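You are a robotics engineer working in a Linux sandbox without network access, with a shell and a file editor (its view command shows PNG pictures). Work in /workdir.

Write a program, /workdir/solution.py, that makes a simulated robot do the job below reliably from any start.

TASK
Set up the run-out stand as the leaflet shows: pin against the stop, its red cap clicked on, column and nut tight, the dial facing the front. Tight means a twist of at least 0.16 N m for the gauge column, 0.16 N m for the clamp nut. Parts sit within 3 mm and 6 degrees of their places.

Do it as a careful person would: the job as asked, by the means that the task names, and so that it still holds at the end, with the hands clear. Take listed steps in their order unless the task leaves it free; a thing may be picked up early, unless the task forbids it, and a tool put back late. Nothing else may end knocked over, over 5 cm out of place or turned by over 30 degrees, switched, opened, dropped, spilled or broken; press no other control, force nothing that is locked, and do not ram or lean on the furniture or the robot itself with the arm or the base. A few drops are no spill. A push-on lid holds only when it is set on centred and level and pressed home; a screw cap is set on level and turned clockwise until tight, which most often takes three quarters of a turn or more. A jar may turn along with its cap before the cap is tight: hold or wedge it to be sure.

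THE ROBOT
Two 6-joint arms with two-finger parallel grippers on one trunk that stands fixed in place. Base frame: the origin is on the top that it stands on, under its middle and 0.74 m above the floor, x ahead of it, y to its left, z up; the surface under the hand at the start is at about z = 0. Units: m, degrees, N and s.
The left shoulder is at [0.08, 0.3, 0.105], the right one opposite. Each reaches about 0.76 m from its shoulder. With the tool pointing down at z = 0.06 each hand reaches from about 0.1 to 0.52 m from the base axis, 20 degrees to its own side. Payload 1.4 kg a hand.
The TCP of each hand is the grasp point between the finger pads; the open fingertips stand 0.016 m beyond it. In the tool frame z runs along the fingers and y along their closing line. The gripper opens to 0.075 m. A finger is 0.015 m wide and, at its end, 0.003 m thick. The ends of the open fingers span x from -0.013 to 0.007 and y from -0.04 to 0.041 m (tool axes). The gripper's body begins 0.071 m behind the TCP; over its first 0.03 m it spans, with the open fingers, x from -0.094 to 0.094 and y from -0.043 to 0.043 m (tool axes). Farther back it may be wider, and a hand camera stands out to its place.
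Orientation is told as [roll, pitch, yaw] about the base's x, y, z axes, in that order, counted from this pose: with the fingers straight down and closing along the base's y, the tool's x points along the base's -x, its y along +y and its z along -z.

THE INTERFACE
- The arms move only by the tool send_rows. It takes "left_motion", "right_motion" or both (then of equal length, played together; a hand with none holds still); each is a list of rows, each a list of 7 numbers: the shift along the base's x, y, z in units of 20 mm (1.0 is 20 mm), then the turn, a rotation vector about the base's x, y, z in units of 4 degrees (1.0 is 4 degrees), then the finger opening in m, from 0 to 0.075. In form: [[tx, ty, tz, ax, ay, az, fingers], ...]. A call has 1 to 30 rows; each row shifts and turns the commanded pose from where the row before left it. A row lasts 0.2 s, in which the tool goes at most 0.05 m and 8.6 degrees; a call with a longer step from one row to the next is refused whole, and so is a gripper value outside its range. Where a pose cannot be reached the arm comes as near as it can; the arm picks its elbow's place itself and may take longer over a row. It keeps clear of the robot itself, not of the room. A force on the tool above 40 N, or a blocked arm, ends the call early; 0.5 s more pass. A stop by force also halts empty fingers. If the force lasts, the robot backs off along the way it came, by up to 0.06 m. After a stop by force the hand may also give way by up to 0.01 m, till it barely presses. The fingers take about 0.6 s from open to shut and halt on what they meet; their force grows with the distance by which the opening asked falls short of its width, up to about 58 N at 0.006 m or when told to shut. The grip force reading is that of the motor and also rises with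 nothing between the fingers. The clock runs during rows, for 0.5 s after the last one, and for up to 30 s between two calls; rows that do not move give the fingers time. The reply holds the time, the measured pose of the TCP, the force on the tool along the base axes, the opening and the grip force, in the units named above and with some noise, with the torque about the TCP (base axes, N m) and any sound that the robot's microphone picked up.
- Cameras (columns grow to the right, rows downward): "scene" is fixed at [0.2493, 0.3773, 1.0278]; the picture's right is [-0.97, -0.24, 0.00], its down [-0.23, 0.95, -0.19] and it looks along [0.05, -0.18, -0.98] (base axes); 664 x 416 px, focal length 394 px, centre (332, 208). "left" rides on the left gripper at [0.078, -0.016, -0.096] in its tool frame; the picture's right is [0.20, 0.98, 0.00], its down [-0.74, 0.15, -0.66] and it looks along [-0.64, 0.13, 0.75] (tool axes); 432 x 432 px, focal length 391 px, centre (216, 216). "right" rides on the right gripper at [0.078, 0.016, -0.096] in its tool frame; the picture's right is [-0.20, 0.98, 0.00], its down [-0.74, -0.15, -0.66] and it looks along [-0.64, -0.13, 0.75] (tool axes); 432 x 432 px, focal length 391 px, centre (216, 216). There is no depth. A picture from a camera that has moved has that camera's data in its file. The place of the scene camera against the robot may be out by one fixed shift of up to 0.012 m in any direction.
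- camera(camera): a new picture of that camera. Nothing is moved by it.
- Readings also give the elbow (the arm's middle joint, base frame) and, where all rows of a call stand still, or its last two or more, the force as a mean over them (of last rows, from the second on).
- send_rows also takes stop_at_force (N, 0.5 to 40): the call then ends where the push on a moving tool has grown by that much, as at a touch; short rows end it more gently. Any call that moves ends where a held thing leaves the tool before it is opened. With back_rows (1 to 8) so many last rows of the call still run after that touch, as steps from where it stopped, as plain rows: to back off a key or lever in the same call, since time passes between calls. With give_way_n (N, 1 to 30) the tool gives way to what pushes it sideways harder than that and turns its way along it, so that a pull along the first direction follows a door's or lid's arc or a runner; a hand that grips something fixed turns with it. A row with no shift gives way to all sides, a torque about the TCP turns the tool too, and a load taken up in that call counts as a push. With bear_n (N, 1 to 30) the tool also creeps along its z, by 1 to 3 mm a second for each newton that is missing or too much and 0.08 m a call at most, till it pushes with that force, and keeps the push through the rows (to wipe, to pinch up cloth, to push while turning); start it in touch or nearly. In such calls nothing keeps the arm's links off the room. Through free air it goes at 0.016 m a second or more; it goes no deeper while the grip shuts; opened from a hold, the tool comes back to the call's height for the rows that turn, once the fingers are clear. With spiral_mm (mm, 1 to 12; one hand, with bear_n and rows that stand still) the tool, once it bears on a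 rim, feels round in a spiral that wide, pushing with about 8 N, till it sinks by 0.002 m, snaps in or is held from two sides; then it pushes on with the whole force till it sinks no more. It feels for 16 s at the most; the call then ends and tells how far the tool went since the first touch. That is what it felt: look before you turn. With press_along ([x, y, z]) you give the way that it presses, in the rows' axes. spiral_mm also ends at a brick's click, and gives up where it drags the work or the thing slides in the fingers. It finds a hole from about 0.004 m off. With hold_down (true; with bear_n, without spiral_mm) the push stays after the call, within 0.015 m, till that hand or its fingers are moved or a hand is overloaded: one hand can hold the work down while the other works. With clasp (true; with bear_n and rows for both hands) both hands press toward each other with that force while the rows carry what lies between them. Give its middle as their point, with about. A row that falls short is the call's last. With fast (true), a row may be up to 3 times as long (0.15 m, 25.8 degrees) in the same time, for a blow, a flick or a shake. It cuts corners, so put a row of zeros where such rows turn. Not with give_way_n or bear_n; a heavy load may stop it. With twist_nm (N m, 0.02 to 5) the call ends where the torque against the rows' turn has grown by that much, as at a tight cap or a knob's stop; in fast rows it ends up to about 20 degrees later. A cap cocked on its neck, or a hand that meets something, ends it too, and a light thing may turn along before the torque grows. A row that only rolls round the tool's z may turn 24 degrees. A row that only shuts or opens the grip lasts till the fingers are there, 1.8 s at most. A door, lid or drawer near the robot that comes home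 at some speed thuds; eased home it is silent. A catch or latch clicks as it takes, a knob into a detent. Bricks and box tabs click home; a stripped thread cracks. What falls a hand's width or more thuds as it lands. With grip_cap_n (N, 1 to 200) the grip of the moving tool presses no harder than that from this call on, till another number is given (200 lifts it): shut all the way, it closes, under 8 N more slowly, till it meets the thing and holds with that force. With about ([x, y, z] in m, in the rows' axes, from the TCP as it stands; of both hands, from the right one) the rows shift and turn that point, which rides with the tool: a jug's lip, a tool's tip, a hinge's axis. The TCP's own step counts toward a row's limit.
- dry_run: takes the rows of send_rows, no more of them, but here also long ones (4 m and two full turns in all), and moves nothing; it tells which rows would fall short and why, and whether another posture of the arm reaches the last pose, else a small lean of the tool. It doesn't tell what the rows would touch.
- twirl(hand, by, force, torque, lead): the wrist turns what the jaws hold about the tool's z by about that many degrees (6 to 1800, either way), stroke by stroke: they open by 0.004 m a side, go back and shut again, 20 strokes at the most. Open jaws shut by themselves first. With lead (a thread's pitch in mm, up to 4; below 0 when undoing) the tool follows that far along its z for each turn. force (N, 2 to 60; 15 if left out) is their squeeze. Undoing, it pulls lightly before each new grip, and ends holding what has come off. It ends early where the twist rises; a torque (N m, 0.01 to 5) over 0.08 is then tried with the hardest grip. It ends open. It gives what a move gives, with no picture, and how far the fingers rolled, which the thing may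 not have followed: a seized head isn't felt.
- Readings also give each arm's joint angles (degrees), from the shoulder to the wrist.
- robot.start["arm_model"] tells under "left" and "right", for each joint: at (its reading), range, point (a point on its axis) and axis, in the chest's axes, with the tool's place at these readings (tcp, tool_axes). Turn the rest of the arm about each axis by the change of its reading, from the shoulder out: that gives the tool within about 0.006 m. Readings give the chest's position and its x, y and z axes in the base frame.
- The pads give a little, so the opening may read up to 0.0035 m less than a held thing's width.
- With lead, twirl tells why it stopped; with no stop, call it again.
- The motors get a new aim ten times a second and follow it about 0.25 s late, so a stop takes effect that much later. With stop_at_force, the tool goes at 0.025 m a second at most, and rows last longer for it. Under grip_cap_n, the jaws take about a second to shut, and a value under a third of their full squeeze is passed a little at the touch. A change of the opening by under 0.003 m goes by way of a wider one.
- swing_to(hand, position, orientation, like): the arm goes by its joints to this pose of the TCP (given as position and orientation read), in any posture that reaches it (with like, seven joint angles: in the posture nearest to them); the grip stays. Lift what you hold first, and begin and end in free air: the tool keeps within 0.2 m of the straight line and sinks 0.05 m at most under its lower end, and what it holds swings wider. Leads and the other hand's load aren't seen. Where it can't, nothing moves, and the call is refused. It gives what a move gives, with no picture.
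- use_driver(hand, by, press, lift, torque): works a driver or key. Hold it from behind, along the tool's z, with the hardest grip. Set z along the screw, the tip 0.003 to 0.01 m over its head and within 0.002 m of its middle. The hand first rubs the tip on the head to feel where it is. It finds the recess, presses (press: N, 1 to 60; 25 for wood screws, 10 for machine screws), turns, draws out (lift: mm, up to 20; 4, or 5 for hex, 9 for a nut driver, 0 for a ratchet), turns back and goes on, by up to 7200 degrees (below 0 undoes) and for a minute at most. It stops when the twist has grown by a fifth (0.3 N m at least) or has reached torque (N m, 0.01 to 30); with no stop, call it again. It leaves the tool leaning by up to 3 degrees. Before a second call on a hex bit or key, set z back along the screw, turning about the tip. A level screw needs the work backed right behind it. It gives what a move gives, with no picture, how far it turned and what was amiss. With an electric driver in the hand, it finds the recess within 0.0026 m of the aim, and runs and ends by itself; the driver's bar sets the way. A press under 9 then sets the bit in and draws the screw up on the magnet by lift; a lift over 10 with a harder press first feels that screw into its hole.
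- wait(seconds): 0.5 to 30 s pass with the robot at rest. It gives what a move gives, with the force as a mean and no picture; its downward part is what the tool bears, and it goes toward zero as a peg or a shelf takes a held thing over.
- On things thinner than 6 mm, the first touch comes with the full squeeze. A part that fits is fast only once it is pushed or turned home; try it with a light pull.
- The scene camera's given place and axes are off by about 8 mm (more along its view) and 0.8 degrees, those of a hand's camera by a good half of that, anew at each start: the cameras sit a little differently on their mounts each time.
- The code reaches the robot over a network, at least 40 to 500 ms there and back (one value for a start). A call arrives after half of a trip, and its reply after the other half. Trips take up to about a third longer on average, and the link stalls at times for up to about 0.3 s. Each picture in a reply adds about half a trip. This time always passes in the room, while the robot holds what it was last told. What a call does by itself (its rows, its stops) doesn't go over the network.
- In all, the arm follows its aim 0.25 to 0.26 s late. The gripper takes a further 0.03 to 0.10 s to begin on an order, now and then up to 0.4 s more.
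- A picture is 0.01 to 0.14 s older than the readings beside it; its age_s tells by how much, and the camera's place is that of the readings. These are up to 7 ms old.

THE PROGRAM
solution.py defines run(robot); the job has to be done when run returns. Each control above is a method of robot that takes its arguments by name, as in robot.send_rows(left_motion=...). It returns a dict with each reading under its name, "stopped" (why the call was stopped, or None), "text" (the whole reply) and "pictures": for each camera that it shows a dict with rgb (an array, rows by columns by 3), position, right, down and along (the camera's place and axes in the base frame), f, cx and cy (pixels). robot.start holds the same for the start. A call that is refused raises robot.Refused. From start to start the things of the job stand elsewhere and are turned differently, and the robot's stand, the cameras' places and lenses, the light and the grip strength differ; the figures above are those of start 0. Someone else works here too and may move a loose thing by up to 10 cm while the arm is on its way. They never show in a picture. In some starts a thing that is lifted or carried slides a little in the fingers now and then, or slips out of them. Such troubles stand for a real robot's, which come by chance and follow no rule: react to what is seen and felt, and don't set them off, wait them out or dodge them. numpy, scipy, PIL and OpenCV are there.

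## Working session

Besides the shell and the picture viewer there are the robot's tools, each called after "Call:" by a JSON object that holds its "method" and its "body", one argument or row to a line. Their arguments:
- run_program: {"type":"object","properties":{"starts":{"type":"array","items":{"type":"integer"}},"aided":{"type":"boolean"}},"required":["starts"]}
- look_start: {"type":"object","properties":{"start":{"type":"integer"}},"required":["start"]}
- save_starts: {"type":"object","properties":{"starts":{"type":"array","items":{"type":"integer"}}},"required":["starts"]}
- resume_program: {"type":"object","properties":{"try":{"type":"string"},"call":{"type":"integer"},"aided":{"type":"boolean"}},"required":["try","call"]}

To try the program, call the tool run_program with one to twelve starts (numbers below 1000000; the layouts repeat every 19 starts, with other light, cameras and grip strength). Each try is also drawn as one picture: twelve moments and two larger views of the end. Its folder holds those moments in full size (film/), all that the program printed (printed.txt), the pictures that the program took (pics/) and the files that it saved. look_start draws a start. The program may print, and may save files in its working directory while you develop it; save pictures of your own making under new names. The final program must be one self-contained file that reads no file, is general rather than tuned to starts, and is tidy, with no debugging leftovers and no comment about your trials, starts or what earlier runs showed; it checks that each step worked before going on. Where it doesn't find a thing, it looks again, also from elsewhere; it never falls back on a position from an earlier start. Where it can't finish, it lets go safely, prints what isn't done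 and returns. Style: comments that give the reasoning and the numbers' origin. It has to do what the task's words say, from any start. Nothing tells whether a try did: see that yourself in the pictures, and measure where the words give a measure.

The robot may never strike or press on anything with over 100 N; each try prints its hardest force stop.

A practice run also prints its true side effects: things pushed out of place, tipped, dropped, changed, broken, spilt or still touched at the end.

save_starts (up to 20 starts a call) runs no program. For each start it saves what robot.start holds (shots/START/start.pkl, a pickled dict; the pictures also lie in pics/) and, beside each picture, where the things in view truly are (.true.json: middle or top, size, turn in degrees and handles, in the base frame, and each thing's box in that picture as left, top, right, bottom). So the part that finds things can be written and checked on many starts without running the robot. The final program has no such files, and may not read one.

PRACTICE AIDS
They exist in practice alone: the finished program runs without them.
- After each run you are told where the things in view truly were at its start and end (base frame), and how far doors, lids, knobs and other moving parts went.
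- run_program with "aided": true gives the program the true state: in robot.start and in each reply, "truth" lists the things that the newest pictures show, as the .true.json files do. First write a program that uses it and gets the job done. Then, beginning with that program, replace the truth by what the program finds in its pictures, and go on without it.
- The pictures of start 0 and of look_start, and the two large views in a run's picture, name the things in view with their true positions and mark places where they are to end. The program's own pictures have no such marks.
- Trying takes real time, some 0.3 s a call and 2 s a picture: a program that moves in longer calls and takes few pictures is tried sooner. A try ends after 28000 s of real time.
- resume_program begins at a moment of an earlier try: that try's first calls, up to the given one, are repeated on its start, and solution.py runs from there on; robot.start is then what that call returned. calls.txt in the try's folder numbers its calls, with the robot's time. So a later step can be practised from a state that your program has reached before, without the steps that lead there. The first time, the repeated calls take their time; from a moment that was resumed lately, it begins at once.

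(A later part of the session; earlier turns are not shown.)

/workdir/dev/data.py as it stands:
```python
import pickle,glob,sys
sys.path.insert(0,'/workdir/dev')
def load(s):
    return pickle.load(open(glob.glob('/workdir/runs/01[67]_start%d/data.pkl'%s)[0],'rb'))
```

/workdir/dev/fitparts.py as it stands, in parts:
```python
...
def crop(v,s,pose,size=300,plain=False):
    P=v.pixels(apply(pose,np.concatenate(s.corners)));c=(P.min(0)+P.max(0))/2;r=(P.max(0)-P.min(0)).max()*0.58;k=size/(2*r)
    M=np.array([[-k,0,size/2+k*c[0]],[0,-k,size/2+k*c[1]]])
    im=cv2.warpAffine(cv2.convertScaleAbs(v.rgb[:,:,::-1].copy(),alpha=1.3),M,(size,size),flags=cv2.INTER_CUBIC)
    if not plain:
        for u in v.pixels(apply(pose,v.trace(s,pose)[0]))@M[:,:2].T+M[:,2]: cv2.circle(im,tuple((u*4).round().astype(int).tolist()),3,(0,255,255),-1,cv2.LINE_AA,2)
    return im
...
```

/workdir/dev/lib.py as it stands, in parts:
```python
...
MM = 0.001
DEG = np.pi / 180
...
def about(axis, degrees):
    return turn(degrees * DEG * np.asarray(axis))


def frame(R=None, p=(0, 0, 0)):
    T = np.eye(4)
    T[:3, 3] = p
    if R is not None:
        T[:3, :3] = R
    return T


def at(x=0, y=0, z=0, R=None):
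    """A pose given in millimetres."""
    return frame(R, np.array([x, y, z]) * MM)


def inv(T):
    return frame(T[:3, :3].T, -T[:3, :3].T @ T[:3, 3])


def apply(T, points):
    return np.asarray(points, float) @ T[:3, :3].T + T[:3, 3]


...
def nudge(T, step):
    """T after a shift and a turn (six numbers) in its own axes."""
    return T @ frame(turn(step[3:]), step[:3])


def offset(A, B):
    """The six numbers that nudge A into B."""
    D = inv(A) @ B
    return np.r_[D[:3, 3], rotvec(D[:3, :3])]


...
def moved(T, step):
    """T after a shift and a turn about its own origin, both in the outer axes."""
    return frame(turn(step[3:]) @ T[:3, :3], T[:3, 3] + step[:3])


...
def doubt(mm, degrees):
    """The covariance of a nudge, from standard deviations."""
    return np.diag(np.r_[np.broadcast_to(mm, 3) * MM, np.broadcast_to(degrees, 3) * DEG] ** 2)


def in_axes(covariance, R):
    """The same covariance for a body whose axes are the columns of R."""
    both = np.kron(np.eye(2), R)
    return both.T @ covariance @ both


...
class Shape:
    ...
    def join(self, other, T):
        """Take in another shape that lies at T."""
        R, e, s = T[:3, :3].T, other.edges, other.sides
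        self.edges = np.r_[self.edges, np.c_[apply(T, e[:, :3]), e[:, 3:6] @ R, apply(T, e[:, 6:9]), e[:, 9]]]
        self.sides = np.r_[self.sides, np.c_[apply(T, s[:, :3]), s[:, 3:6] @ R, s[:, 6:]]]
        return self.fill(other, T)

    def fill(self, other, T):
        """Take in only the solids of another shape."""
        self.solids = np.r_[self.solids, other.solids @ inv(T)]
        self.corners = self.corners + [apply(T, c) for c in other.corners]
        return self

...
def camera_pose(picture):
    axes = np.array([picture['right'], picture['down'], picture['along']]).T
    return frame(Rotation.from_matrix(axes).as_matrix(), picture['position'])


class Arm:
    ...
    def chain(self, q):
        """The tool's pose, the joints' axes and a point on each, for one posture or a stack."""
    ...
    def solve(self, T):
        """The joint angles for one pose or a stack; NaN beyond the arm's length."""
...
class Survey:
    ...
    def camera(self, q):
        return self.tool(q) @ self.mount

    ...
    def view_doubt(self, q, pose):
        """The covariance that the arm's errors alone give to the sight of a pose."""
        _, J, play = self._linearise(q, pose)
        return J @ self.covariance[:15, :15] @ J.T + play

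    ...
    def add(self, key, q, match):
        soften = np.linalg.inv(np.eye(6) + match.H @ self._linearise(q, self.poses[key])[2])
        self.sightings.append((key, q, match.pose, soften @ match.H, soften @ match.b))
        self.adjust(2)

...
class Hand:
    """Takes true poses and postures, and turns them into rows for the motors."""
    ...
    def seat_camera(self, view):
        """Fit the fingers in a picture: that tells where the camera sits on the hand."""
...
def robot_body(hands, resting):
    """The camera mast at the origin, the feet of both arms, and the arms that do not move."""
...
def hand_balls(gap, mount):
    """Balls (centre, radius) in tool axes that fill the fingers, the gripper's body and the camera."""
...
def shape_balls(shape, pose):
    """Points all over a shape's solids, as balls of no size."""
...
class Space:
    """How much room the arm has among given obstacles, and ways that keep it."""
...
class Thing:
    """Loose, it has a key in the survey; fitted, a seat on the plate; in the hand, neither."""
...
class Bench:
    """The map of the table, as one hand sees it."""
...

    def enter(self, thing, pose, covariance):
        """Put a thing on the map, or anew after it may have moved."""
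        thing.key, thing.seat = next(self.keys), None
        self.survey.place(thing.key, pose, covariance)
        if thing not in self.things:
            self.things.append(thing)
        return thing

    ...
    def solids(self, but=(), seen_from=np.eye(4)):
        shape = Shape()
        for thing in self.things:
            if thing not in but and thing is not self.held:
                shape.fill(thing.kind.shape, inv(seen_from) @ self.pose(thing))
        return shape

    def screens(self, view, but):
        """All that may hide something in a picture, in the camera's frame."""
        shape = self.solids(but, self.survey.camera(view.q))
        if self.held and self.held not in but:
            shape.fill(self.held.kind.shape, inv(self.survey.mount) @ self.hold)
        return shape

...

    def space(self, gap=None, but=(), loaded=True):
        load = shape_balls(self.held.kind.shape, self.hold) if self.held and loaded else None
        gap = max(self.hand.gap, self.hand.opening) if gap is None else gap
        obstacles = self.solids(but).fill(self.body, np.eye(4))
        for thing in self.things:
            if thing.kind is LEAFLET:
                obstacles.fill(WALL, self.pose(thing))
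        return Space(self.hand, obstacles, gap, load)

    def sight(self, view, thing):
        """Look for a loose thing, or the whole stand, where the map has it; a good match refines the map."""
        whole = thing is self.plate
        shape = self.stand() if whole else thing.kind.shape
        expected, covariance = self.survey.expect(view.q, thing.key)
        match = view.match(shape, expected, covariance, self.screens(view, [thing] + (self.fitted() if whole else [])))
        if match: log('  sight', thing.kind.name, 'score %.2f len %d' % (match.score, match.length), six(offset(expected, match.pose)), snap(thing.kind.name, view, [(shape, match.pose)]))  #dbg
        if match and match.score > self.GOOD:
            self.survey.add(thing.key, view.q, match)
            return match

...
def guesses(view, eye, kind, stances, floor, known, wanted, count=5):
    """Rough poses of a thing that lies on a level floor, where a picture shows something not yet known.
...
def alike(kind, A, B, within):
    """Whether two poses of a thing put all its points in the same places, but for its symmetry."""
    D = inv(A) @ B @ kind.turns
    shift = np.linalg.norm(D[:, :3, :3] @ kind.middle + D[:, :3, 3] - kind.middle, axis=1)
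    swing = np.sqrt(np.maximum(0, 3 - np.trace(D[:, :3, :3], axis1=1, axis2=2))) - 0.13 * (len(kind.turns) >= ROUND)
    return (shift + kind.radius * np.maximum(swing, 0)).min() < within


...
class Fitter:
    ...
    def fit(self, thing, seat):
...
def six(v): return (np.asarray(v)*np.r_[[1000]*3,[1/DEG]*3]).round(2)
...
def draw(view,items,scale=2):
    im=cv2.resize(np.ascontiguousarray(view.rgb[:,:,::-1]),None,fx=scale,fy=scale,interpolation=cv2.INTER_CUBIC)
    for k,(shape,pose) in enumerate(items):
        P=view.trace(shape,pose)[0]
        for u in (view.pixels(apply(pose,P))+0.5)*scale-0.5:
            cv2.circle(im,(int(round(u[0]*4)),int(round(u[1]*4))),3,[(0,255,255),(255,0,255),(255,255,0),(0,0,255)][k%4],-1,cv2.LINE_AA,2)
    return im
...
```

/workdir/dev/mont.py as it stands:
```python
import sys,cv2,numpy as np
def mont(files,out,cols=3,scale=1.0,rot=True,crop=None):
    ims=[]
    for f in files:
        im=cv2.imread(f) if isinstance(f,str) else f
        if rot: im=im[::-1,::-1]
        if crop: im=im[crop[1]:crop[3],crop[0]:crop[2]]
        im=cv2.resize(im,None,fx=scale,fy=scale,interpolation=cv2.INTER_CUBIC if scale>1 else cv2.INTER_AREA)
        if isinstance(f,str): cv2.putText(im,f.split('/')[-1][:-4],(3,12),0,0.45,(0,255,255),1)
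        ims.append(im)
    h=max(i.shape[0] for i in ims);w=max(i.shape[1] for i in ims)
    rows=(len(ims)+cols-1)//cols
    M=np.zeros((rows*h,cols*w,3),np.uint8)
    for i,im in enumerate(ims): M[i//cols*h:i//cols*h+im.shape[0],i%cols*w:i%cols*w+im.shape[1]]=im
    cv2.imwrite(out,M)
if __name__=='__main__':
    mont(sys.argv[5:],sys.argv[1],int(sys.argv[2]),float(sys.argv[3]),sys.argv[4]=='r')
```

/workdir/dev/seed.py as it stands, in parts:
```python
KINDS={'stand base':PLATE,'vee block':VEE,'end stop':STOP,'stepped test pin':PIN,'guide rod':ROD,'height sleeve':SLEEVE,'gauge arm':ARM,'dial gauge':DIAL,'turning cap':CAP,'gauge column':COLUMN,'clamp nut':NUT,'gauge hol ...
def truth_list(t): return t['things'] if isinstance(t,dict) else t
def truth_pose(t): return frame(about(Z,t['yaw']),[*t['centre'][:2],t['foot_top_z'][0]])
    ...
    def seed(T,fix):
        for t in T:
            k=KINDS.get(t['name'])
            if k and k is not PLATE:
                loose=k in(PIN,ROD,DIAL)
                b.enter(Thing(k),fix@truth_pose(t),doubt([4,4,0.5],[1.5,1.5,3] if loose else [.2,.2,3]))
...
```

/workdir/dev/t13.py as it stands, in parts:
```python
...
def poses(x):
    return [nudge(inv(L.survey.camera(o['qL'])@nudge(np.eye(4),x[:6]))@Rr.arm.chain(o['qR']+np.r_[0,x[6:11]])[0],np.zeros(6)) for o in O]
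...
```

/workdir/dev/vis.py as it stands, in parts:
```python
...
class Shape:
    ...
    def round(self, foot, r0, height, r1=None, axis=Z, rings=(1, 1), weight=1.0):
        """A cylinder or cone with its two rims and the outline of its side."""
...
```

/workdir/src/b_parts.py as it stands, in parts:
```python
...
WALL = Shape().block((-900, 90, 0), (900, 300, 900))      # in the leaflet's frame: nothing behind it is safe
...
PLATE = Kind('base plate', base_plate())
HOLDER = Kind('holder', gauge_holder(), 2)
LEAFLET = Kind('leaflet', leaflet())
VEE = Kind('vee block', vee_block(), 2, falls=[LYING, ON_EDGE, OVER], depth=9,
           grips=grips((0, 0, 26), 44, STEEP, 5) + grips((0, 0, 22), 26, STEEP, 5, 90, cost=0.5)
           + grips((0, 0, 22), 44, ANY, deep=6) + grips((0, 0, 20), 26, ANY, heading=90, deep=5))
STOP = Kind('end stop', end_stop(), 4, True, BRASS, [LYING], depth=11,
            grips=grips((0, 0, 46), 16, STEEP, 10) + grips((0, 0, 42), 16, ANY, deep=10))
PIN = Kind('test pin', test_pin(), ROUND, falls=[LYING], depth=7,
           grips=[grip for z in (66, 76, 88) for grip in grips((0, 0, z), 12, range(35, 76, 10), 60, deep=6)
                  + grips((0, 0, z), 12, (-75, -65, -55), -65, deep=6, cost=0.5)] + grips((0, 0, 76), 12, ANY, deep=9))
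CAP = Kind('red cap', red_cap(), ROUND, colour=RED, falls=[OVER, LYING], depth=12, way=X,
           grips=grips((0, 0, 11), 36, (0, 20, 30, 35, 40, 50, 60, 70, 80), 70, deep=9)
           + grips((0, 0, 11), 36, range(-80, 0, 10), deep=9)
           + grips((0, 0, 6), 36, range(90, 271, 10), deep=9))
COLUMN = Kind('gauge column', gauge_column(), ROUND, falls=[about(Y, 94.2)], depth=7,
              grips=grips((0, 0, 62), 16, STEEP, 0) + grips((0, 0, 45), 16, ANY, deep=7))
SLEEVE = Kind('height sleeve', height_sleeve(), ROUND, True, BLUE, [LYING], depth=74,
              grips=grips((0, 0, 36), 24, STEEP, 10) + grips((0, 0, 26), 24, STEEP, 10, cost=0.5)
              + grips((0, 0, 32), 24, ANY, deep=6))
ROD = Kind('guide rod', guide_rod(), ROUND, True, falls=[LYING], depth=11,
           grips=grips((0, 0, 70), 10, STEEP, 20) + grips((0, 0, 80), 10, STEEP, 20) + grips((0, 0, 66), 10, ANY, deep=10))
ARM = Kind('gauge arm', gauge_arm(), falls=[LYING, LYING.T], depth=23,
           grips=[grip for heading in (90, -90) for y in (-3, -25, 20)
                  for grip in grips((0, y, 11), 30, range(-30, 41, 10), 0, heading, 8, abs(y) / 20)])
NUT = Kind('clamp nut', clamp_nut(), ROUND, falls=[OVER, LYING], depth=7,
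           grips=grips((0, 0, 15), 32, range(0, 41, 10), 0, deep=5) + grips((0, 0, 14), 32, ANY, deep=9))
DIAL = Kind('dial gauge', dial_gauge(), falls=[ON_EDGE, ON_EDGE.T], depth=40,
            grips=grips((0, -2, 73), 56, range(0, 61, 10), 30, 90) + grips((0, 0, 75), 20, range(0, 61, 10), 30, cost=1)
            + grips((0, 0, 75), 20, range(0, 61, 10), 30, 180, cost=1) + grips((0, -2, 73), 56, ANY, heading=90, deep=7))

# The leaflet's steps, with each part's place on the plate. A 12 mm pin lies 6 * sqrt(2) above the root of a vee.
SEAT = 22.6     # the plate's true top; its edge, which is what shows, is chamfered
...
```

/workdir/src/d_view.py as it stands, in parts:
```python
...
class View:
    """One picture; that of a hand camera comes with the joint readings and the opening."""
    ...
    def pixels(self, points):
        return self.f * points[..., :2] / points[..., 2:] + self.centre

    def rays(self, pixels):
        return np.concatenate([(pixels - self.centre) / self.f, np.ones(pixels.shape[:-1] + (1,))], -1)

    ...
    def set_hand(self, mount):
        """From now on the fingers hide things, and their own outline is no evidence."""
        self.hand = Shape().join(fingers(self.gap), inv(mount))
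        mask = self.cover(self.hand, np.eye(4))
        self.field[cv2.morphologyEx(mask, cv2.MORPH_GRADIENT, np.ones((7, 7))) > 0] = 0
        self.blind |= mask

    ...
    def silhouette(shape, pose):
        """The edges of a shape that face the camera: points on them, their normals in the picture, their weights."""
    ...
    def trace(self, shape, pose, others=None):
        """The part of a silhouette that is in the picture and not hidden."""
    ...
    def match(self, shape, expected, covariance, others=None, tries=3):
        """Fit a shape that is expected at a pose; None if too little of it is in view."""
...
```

```bash
cd /workdir; cat >> src/g_finder.py <<'E'


class Finder:
    """Puts things on the map, at first and again after they have moved."""
    REACH = 0.68        # farther from its foot the arm can take nothing up

    def __init__(self, bench):
        self.bench, self.hand, self.survey = bench, bench.hand, bench.survey

    def _fit(self, view, thing, pose, covariance):
        return view.match(thing.kind.shape, inv(self.survey.camera(view.q)) @ pose,
                          covariance + self.survey.view_doubt(view.q, pose), self.bench.screens(view, [thing]), 2)

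    def _best_views(self, views, thing, pose):
        """Up to three pictures that show most of a thing at a pose, and largest."""
        def worth(view):
            seen = inv(self.survey.camera(view.q)) @ pose
            if not view.shows(apply(seen, thing.kind.middle), thing.kind.radius):
                return 0
            return view.trace(thing.kind.shape, seen, self.bench.screens(view, [thing]))[2].sum() / np.linalg.norm(seen[:3, 3])
        worths = [worth(view) for view in views]
        return [views[i] for i in np.argsort(worths)[::-1][:3] if worths[i] > 0.3 * max(worths)]

    def choose(self, thing, options, views):
        """Put a thing on the map at the one of some rough poses that the pictures bear out, if any."""
        kind, best, tried = thing.kind, None, []
        for pose, covariance in options:
            showing = self._best_views(views, thing, pose)
            first = showing and self._fit(showing[0], thing, pose, covariance)
            if not first or first.score < 0.35:
                continue
            fitted = self.survey.camera(showing[0].q) @ first.pose
            if any(alike(kind, fitted, other, 0.002) for other in tried):
                continue
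            tried.append(fitted)
            matches = [(showing[0], first)] + [(view, self._fit(view, thing, fitted, 0.2 * covariance)) for view in showing[1:]]
            matches = sorted([pair for pair in matches if pair[1]], key=lambda pair: -pair[1].score)
            # A short piece of edge fits nearly anywhere, so it takes a good part of the whole to convince.
            whole = View.silhouette(kind.shape, first.pose)[2].sum()
            belief = sum(m.score * m.length for _, m in matches) / (sum(m.length for _, m in matches) + 0.25 * whole)
            self.beliefs.append(round(float(belief), 2))  #dbg
            if belief > (best[0] if best else Bench.GOOD):
                best = belief, pose, covariance, matches
        if best:
            _, pose, covariance, matches = best
            self.bench.enter(thing, pose, covariance)
            self.survey.add(thing.key, matches[0][0].q, matches[0][1])
            for view, _ in matches[1:]:
                self.bench.sight(view, thing)
        return bool(best)

    def on_floor(self, thing, views, stances, floor=0.0, under=(), near=None, within=REACH, lean=0.3):
        """Rough poses of a thing on the table, or on top of other things, that are worth a closer fit."""
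        near = self.hand.arm.foot if near is None else near
        known, found = self.bench.obstacles([thing, *under]), []

        def wanted(spots):
            return np.linalg.norm((spots - near)[:, :2], axis=1) < within

        for view in views:
            found += guesses(view, self.survey.camera(view.q), thing.kind, stances, floor, known, wanted)
        options = []
        for _, pose, rough in sorted(found, key=lambda guess: -guess[0]):
            if len(options) < 12 and not any(alike(thing.kind, pose, other, 2 * rough) for other, _ in options):
                options.append((pose, in_axes(doubt([1.5 * rough / MM, 1.5 * rough / MM, 0.3 + lean], [lean, lean, 4]), pose[:3, :3])))
        return options

    def in_holder(self, thing):
        """The poses that a part can have in its hole of the holder, whichever way round that stands."""
        x, z = HOLES[thing.kind]
        return [(holder @ turn @ at(x, 0, z, about(Z, heading)), doubt([2, 2, 0.5], [1, 1, 8]))
                for holder in self.bench.poses(HOLDER) for turn in HOLDER.turns
                for heading in (range(0, 360, 30) if thing.kind is DIAL else [0])]

    def upright(self, thing, views):
        if thing.kind in HOLES:
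            return self.choose(thing, self.in_holder(thing), views)
        return self.choose(thing, self.on_floor(thing, views, thing.kind.stances[:1]), views)
E
python - <<'E'
p='/workdir/src/b_parts.py';s=open(p).read()
s=s.replace("# The leaflet's steps,","HOLES = {PIN: (62, 8), ROD: (8, 18), DIAL: (-62, 6)}      # along the holder, and the height of the hole's floor\n\n# The leaflet's steps,")
open(p,'w').write(s)
p='/workdir/src/d_view.py';s=open(p).read()
s=s.replace('''    def rays(self''','''    def shows(self, point, radius=0.0):
        """Whether any of a ball lies within the picture's frame."""
        return point[2] > 0.02 and (abs(self.pixels(point) - self.size / 2) < self.size / 2 + self.f * radius / point[2]).all()

    def rays(self''')
open(p,'w').write(s)
p='/workdir/src/f_bench.py';s=open(p).read()
a=s.index("    def space(self");b=s.index("    def sight")
s=s[:a]+'''    def obstacles(self, but=()):
        shape = self.solids(but).fill(self.body, np.eye(4))
        for pose in self.poses(LEAFLET):
            shape.fill(WALL, pose)
        return shape

    def space(self, gap=None, but=(), loaded=True):
        load = shape_balls(self.held.kind.shape, self.hold) if self.held and loaded else None
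        return Space(self.hand, self.obstacles(but), max(self.hand.gap, self.hand.opening) if gap is None else gap, load)

'''+s[b:]
s=s.replace('''    def enter(self''','''    def poses(self, kind):
        return [self.pose(thing) for thing in self.things if thing.kind is kind]

    def enter(self''')
open(p,'w').write(s)
E
python dev/build.py --lib
cat > dev/t19.py <<'E'
from data import *
import os;os.makedirs('/tmp/f',exist_ok=True);os.chdir('/tmp/f')
import lib
from lib import *
lib.snap=lambda *a:0
exec(open('/workdir/dev/seed.py').read())
from mont import mont
import time
class R: pass
def views(D,h,tag):
    return [View(v['pic'],h.arm.solve(camera_pose(v['pic'])@inv(h.nominal)),v['gap']) for v in D['views'] if v['tag']==tag]
for s in map(int,sys.argv[1:]) if sys.argv[1:] else range(19):
    D=load(s);r=R();r.start=D['start'];hands=[Hand(r,x) for x in('left','right')]
    sc=[v for v in D['views'] if v['tag']=='scene'][0]
    for h,q in zip(hands,sc['q']): h.q=q
    T=sum([truth_list(v['truth']) for v in D['views'] if v['truth']],[])+truth_list(r.start['truth'])
    TB=truth_pose([x for x in T if x['name']=='stand base'][0])
    h,idle=hands if TB[1,3]>0 else hands[::-1]
    for v in views(D,h,'fingers'): h.seat_camera(v)
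    V=views(D,h,'sweep')
    for v in V: v.set_hand(h.survey.mount)
    b=Bench(h,robot_body(hands,[idle]));F=Finder(b)
    b.enter(Thing(LEAFLET),nudge(truth_pose([x for x in T if x['name']=='leaflet'][0]),np.r_[.01,.012,0,0,0,.02]),doubt([20,20,.5],[.3,.3,2]))
    out=[];t0=time.time()
    for k in (PLATE,HOLDER,PIN,ROD,DIAL,STOP,SLEEVE,CAP,ARM,VEE,VEE,COLUMN,NUT):
        th=b.plate if k is PLATE else Thing(k);F.beliefs=[];t=time.time();ok=F.upright(th,V)
        if k is PLATE:
            if not ok: print(s,'NO PLATE',F.beliefs);break
            for v in V: b.sight(v,b.things[0])
            fix=b.pose(b.plate)@inv(TB)
        e='NONE'
        if ok:
            tp=min([fix@truth_pose(x) for x in T if KINDS.get(x['name']) is k],key=lambda p:np.linalg.norm(p[:3,3]-b.pose(th)[:3,3]))
            o=min([six(offset(tp@u,b.pose(th))) for u in k.turns],key=lambda o:abs(o[3:]).sum());d=np.linalg.norm(o[:2])
            e='' if d<4 and (abs(o[5])<4 or len(k.turns)>=24) else 'ERR(%.0f,%.0f)'%(d,o[5])
        B=sorted(F.beliefs)[::-1]+[0,0];out.append('%s %d/%d%s'%(k.name.split()[-1],100*B[0],100*B[1],e)+(' %.0fs'%(time.time()-t) if time.time()-t>8 else ''))
    print(s,'%.0fs'%(time.time()-t0),'|'.join(out),flush=True)
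    mont([draw(v,[(t.kind.shape,inv(h.survey.camera(v.q))@b.pose(t)) for t in b.things if v.shows(apply(inv(h.survey.camera(v.q))@b.pose(t),t.kind.middle),t.kind.radius)],1) for v in V],'/tmp/f/s%d.png'%s,3,1,True)
E
cd dev; export OMP_NUM_THREADS=1 OPENBLAS_NUM_THREADS=1; python t19.py 0 1 2 & python t19.py 10 13 14; wait
```

```text
0 75s plate 83/76 23s|holder 66/49|pin 59/0|rod 50/32|gauge 53/49ERR(3,-158)|stop 76/59|sleeve 46/39ERR(44,6)|cap 80/55ERR(5,1)|arm 78/54 20s|block 68/67 10s|block 67/36 9s|column 36/30NONE|nut 81/51
10 80s plate 81/76 22s|holder 62/46ERR(4,-1)|pin 69/25ERR(4,-1)|rod 46/0ERR(5,-1)|gauge 68/64ERR(5,-3)|stop 73/59ERR(8,-3)|sleeve 76/0ERR(6,-4)|cap 74/0|arm 67/46 21s|block 72/68 12s|block 68/43 11s|column 61/61|nut 77/36
1 55s plate 79/70 21s|holder 61/49|pin 0/0NONE|rod 0/0NONE|gauge 32/32NONE|stop 75/43|sleeve 77/59ERR(8,2)|cap 74/0ERR(6,3)|arm 65/43 12s|block 68/65|block 65/0|column 56/0ERR(5,-7)|nut 79/32
13 72s plate 79/79 22s|holder 61/41|pin 64/39|rod 49/44|gauge 55/54ERR(5,0)|stop 77/54|sleeve 77/77ERR(13,5)|cap 74/0ERR(7,0)|arm 76/52 18s|block 64/56 10s|block 56/0 8s|column 49/48ERR(11,4)|nut 77/45ERR(5,-3)
2 58s plate 81/79 18s|holder 63/36|pin 26/0NONE|rod 0/0NONE|gauge 34/34NONE|stop 76/56ERR(5,2)|sleeve 79/0ERR(4,3)|cap 74/0|arm 78/51 16s|block 66/65|block 65/38|column 57/53|nut 79/30
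14 72s plate 77/53 20s|holder 65/46|pin 67/0|rod 51/30|gauge 64/60ERR(5,-171)|stop 74/57|sleeve 77/76ERR(7,-4)|cap 74/0ERR(5,5)|arm 73/52ERR(4,-0) 19s|block 69/66 11s|block 65/32 10s|column 60/60ERR(5,1)|nut 75/0ERR(5,-7)
```

```bash
cd /tmp/f; python -c "
import cv2,numpy as np
a=cv2.imread('s0.png');b=cv2.imread('s1.png');c=cv2.imread('s2.png')
cv2.imwrite('/tmp/a.png',np.vstack([np.hstack([a[432:864,864:],a[864:,:864]]),np.hstack([b[:432,864:],b[432:864,:432],c[:432,864:]])]))"
```

```text
(no output)
```

View /tmp/a.png

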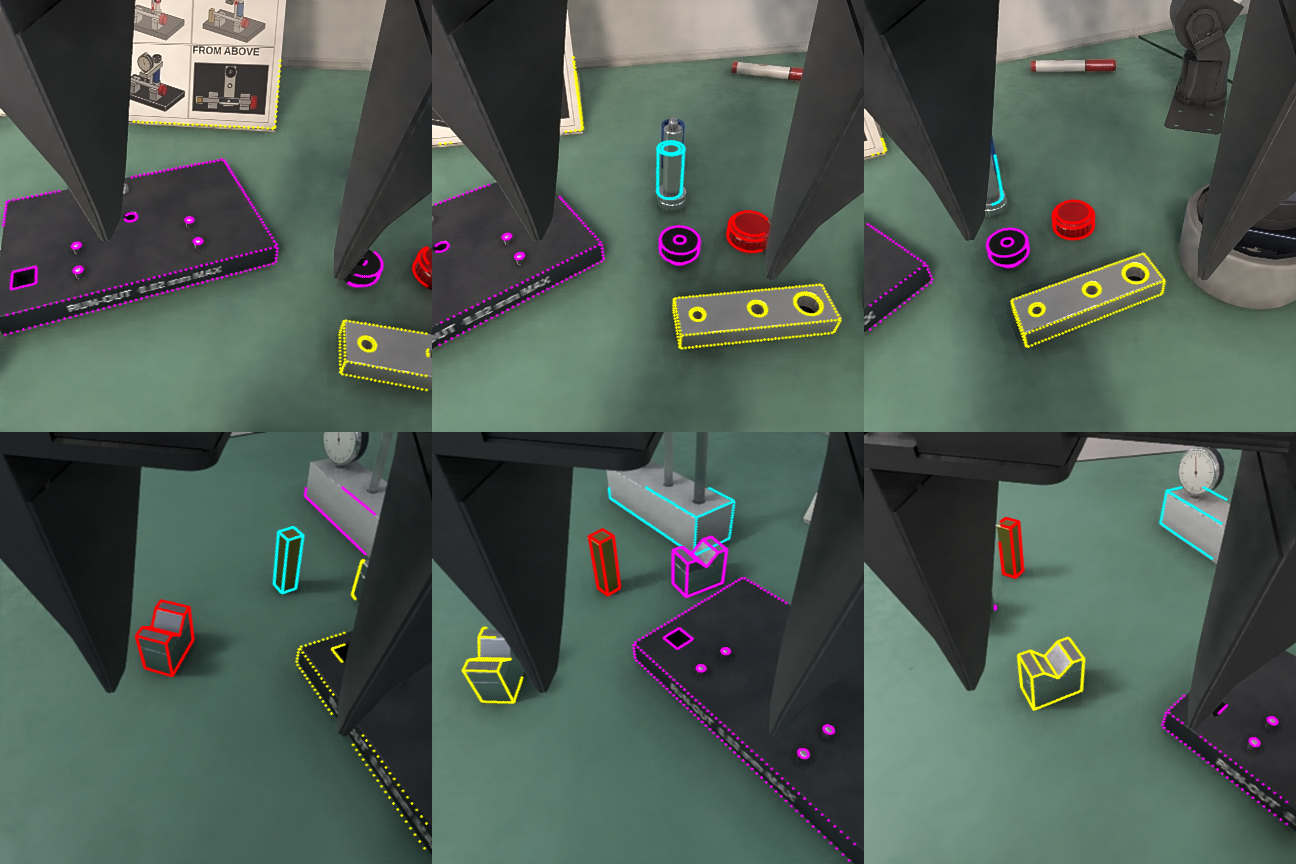

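```bash
cd /workdir/dev; cat > t20.py <<'E'
from data import *
from lib import *
class R: pass
r=R();r.start=load(0)['start'];h=Hand(r,'left');print(h.arm.foot,h.arm.limits/DEG)
for q in [(-25,101,99,0,0),(-25,101,80,0,0),(-25,90,88,0,0),(-20,80,95,0,0),(-10,70,97,0,0),(-10,65,99,0,0),(0,60,99,0,0),(0,55,99,0,0),(-25,101,99,0,90),(-10,75,99,0,90),(-10,75,99,25,0),(-40,110,99,0,0)]:
    q=np.radians([0,*q]);T=h.arm.chain(q)[0];C=T@h.nominal;f=h.arm.foot
    def hit(v):
        d=C[:3,:3]@[0,(v-216)/391,1];return round(float((C[:3,3]-d*C[2,3]/d[2]-f)[0]),2) if d[2]<0 else 9
    B=apply(T,hand_balls(.075,h.nominal)[:,:3])-f;rr=hand_balls(.075,h.nominal)[:,3]
    print((q/DEG).round(),'tcp',(T[:3,3]-f).round(3),'cam',(C[:3,3]-f).round(3),'rows 0,170,380 hit r',hit(0),hit(170),hit(380),'low',(B[:,2]-rr).min().round(3),'far',(B[:,0]+rr).max().round(3))
E
python t20.py
```

```text
[0.06 0.3  0.  ] [[-173.    148.  ]
 [ -88.    118.  ]
 [ -11.75  161.25]
 [ -74.25  101.75]
 [ -88.     88.  ]
 [-118.    118.  ]]
[  0. -25. 101.  99.   0.   0.] tcp [0.13 0.   0.16] cam [ 0.04 -0.02  0.25] rows 0,170,380 hit r 0.12 0.24 0.67 low 0.146 far 0.221
[  0. -25. 101.  80.   0.   0.] tcp [0.21 0.   0.17] cam [ 0.1  -0.02  0.22] rows 0,170,380 hit r 0.26 0.45 4.63 low 0.151 far 0.274
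[  0. -25.  90.  88.   0.   0.] tcp [0.21 0.   0.22] cam [ 0.09 -0.02  0.27] rows 0,170,380 hit r 0.31 0.57 9 low 0.2 far 0.266
[  0. -20.  80.  95.   0.   0.] tcp [0.21 0.   0.24] cam [ 0.1  -0.02  0.3 ] rows 0,170,380 hit r 0.32 0.59 9.39 low 0.226 far 0.272
[  0. -10.  70.  97.   0.   0.] tcp [0.25 0.   0.25] cam [ 0.14 -0.02  0.31] rows 0,170,380 hit r 0.35 0.61 4.78 low 0.236 far 0.311
[  0. -10.  65.  99.   0.   0.] tcp [0.25 0.   0.27] cam [ 0.13 -0.02  0.33] rows 0,170,380 hit r 0.39 0.69 22.65 low 0.258 far 0.307
[ 0.  0. 60. 99.  0.  0.] tcp [0.28 0.   0.26] cam [ 0.18 -0.02  0.32] rows 0,170,380 hit r 0.38 0.62 3.28 low 0.238 far 0.352
[ 0.  0. 55. 99.  0.  0.] tcp [0.29 0.   0.28] cam [ 0.18 -0.02  0.33] rows 0,170,380 hit r 0.44 0.74 22.97 low 0.262 far 0.353
[  0. -25. 101.  99.   0.  90.] tcp [0.17 0.04 0.17] cam [0.15 0.12 0.26] rows 0,170,380 hit r 0.18 0.21 0.28 low 0.147 far 0.242
[  0. -10.  75.  99.   0.  90.] tcp [0.27 0.04 0.24] cam [0.23 0.12 0.33] rows 0,170,380 hit r 0.34 0.37 0.49 low 0.215 far 0.323
[  0. -10.  75.  99.  25.   0.] tcp [ 0.22 -0.07  0.24] cam [ 0.12 -0.04  0.31] rows 0,170,380 hit r 0.29 0.5 1.51 low 0.213 far 0.307
[  0. -40. 110.  99.   0.   0.] tcp [0.09 0.   0.15] cam [-0.01 -0.02  0.23] rows 0,170,380 hit r 0.09 0.22 0.8 low 0.133 far 0.173
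```

```bash
cd /workdir; ls runs/015_start9 | tail -32 | tr '\n' ' '; grep -n -A14 'pick dial' runs/015_start9/log.txt | cut -c1-170 | head -40
```

```text
d033_seat.jpg d034_plate.jpg d035_seat.jpg d036_plate.jpg d037_seat.jpg d038_plate.jpg d039_seat.jpg d040_height_sleeve.jpg d041_hold.jpg d042_hold.jpg d043_plate.jpg d044_hold.jpg d045_plate.jpg d046_plate.jpg d047_seat.jpg d048_guide_rod.jpg d049_hold.jpg d050_hold.jpg d051_plate.jpg d052_hold.jpg d053_plate.jpg d054_hold.jpg d055_plate.jpg d056_plate.jpg d057_seat.jpg film film.png log.txt pics printed.txt solution.py tap.pkl 
```

```bash
cd /workdir; ls runs/015_start*/d*dial* ; d=runs/015_start17; n=$(ls $d/d*dial* | head -1 | sed 's/.*\/d\([0-9]*\)_.*/\1/'); fs=$(ls $d/d*.jpg | awk -F'/d' -v n=$n '{if (substr($2,1,3)+0>=n+0) print}'); echo $fs; python dev/mont.py /tmp/a.png 3 0.55 n $(echo $fs | tr ' ' '\n' | sed -n '1p;2p;3p;4p;$p' ) $(ls runs/015_start17/d*plate.jpg | tail -1)
```

```text
runs/015_start1/d031_dial_gauge.jpg
runs/015_start17/d090_dial_gauge.jpg
runs/015_start17/d090_dial_gauge.jpg runs/015_start17/d091_hold.jpg runs/015_start17/d092_hold.jpg runs/015_start17/d093_plate.jpg runs/015_start17/d094_hold.jpg runs/015_start17/d095_plate.jpg runs/015_start17/d096_plate.jpg runs/015_start17/d097_seat.jpg
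```

View /tmp/a.png

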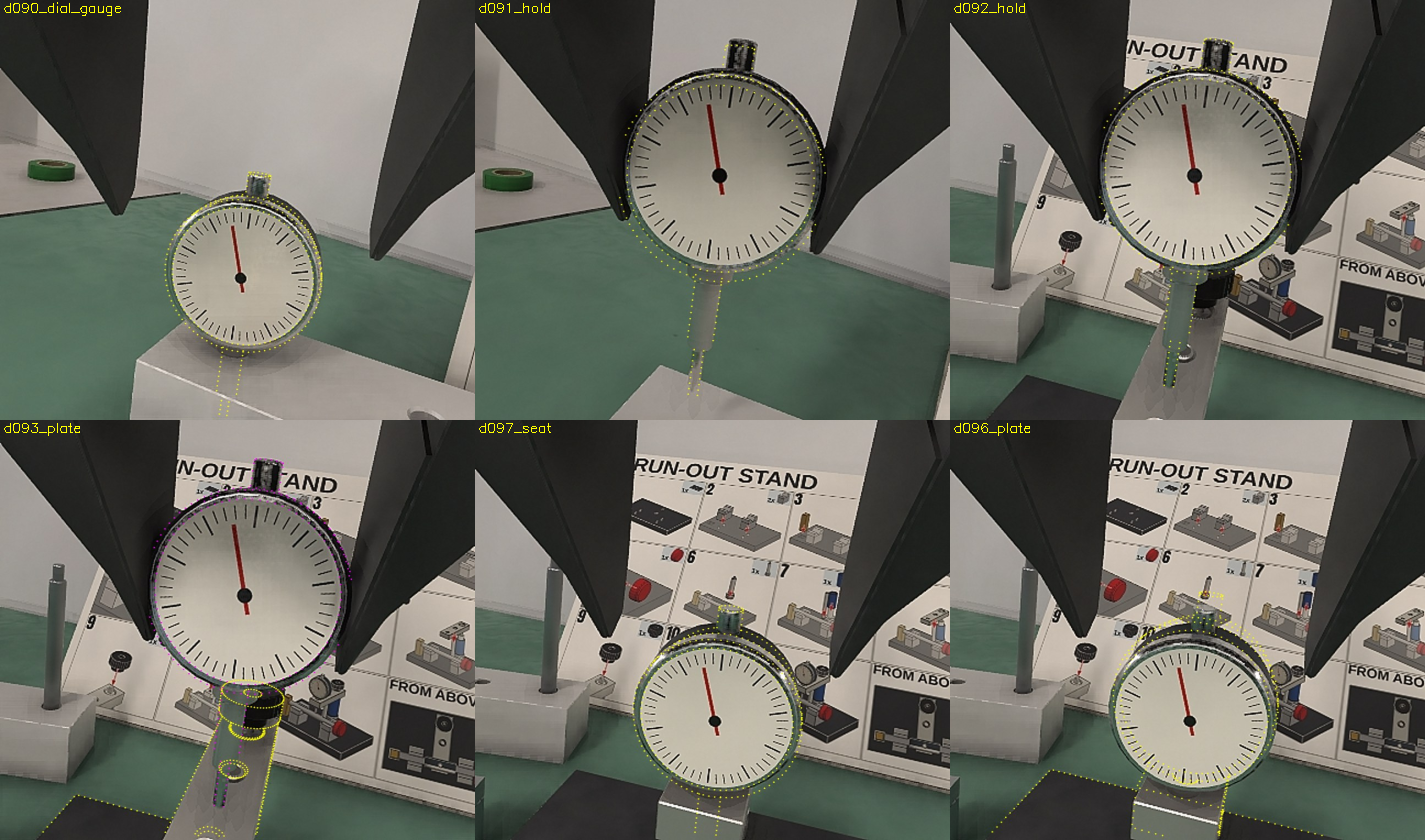

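```bash
cd /workdir; cat dev/fitparts.py | cut -c1-260; ls runs/015_start17/pics | tail -22 | tr '\n' ' '
```

```text
from lib import *
from mont import mont
import pickle,inspect,sys,copy
exec(open('/workdir/dev/seed.py').read())
class R: pass
def load(run,st):
    D=pickle.load(open(f'/workdir/runs/{run}/data.pkl','rb'));r=R();r.start=pickle.load(open(f'/workdir/shots/{st}/start.pkl','rb'))
    return D,r
import types
sys.modules['<run_path>']=sys.modules['lib']
SETS=[]
for run,st in (('011_start4',4),('011_start9',9),('011_start14',14)):
    D,r=load(run,st);h=Hand(r,D['side']);vars(h.survey).update(D['survey']);SETS.append((D,h))
def views(D,h,name):
    out=[]
    for n,p,q,g in D['views']:
        if n==name: v=View(p,q,g);v.set_hand(h.survey.mount);out.append(v)
    return out
def defaults(f): return {k:p.default for k,p in inspect.signature(f).parameters.items()}
def geo_ba(build,g,keys,items,reaches=(4,3,3,2,2,2,1.5,1.5),gsig=2.0):
    g=dict(g);g0=dict(g);eps=1e-4;K=len(keys)
    for reach in reaches:
        s=build(**g);sp=[build(**{**g,k:g[k]+eps}) for k in keys]
        A=np.eye(K)/gsig**2;bb=np.array([g0[k]-g[k] for k in keys])/gsig**2;back=[];tot=[]
        for it in items:
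            v,pose=it['v'],it['pose']
            P,n,w=v.trace(s,pose)
            if len(P)<10: continue
            uv,mo=v._motion(pose,P);cols=[]
            for s2 in sp:
                u2=v.pixels(apply(pose,v.trace(s2,pose)[0]))
                if len(u2)!=len(uv):
                    j=np.linalg.norm(uv[:,None]-u2[None],axis=2).argmin(1);u2=u2[j]
                cols.append(np.clip(((u2-uv)*n).sum(1)/eps,-8,8))
            Jg=np.array(cols).T
            where,strength=v._edges_near(uv,n,np.ceil(reach))
            like=strength*np.exp(-0.5*(where/(0.45*reach))**2);share=like/(like.sum(1,keepdims=True)+0.1)
            wt=share.sum(1)*w;miss=(share*where).sum(1)/(share.sum(1)+1e-9)
            J=np.einsum('ni,nij->nj',n,mo);pr=it['prior']
            H=(J.T*wt)@J+pr;b=J.T@(wt*miss)+pr@offset(pose,it['pose0'])
            Bm=(J.T*wt)@Jg;Hi=np.linalg.inv(H)
            A+=(Jg.T*wt)@Jg-Bm.T@Hi@Bm;bb+=Jg.T@(wt*miss)-Bm.T@Hi@b;back.append((it,Hi,b,Bm))
            it['score']=((strength*np.exp(-0.5*(where/1.2)**2)).max(1)*w).sum()/w.sum();tot.append(it['score'])
        d=np.linalg.solve(A,bb)
        for k,x in zip(keys,d): g[k]+=x
        for it,Hi,b,Bm in back: it['pose']=nudge(it['pose'],Hi@(b-Bm@d))
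    print(build.__name__,len(tot),round(float(np.mean(tot)),3),{k:round(float(g[k]),1) for k in keys})
    return g
def crop(v,s,pose,size=300,plain=False):
    P=v.pixels(apply(pose,np.concatenate(s.corners)));c=(P.min(0)+P.max(0))/2;r=(P.max(0)-P.min(0)).max()*0.58;k=size/(2*r)
    M=np.array([[-k,0,size/2+k*c[0]],[0,-k,size/2+k*c[1]]])
    im=cv2.warpAffine(cv2.convertScaleAbs(v.rgb[:,:,::-1].copy(),alpha=1.3),M,(size,size),flags=cv2.INTER_CUBIC)
    if not plain:
        for u in v.pixels(apply(pose,v.trace(s,pose)[0]))@M[:,:2].T+M[:,2]: cv2.circle(im,tuple((u*4).round().astype(int).tolist()),3,(0,255,255),-1,cv2.LINE_AA,2)
    return im
def polar(h,A,B):
    a,b=A[:3,3]-h.arm.foot,B[:3,3]-h.arm.foot
    return 'az %4.0f r %.2f daz %5.2f dr %4.1f'%(bearing(a),np.linalg.norm(a[:2]),bearing(b)-bearing(a),1000*(np.linalg.norm(b[:2])-np.linalg.norm(a[:2])))
def fit(name,keys=None,rounds=2,sets=(0,1,2),**over):
    f=SHAPES[name];g={**defaults(f),**over};keys=[k for k in g] if keys is None else keys.split()
    VS=[views(D,h,name) for D,h in SETS]
    for _ in range(rounds):
        s=f(**g);items=[]
        for k,((D,h),vs) in enumerate(zip(SETS,VS)):
            if not vs or k not in sets: continue
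            sv=copy.deepcopy(h.survey);loose=name in('stepped test pin','guide rod','dial gauge')
            if name=='stand base': key='b'
            else: key='x';sv.place(key,D['seeds'][name],doubt([9,9,0.5],[1.5,1.5,2] if loose else [.2,.2,2]))
            good=[]
            for v in vs:
                e,c=sv.expect(v.q,key);m=v.match(s,e,c)
                if m and m.score>0.3:
                    if key=='x': sv.add(key,v.q,m)
                    good.append((v,m))
            for v,m in good:
                e,c=sv.expect(v.q,key);items.append(dict(v=v,pose=m.pose,pose0=e,prior=np.linalg.inv(c)*10))
            if key=='x' and _==rounds-1: print('  ',polar(h,D['seeds'][name],sv.poses[key]),six(offset(D['seeds'][name],sv.poses[key]))[2:],[round(float(m.score),2) for v,m in good])
        if keys: g=geo_ba(f,g,keys,items)
    s=f(**g)
    return g,s,items
if __name__=='__main__':
    ims=[]
    for name in sys.argv[1:]:
        g,s,items=fit(name)
        ims+=[crop(it['v'],s,it['pose'],340,p) for it in (items[1],items[0]) for p in (True,False)]
    mont(ims,'/workdir/tmp/a.png',4,1,False)
449_left.json 449_left.png 454_left.json 454_left.png 455_scene.json 455_scene.png 456_left.json 456_left.png 459_left.json 459_left.png 469_left.json 469_left.png 472_left.json 472_left.png 477_left.json 477_left.png 503_left.json 503_left.png 504_scene.json 504_scene.png 505_left.json 505_left.png 
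```

```bash
cd /workdir/dev; cat > t21.py <<'E'
import lib
from lib import *
import fitparts as fp
from fitparts import *
fp.SHAPES={'dial gauge':dial_gauge}
g,s,items=fit('dial gauge','',1)
ims=[crop(it['v'],s,it['pose'],380,True) for it in items][:9]
for n,c in (('459',(170,250,150)),('469',(200,225,190)),('503',(210,130,110))):
    im=cv2.imread('/workdir/runs/015_start17/pics/%s_left.png'%n);x,y,r=c;ims.append(cv2.resize(im[max(0,y-r):y+r,max(0,x-r):x+r][::-1,::-1],(380,380),interpolation=cv2.INTER_CUBIC))
mont(ims,'/tmp/a.png',4,1,False)
E
python t21.py
```

```text
   az    9 r 0.51 daz  0.90 dr -12.4 [-0.13 -0.08 -0.55  0.71] [0.69, 0.6, 0.57, 0.61]
   az    6 r 0.52 daz -1.13 dr 10.6 [-0.11  0.09  0.43 -1.79] [0.65, 0.63, 0.6, 0.62]
   az   77 r 0.41 daz  0.67 dr -3.7 [ 0.61  0.09  0.71 -0.89] [0.67, 0.71, 0.7, 0.72]
```

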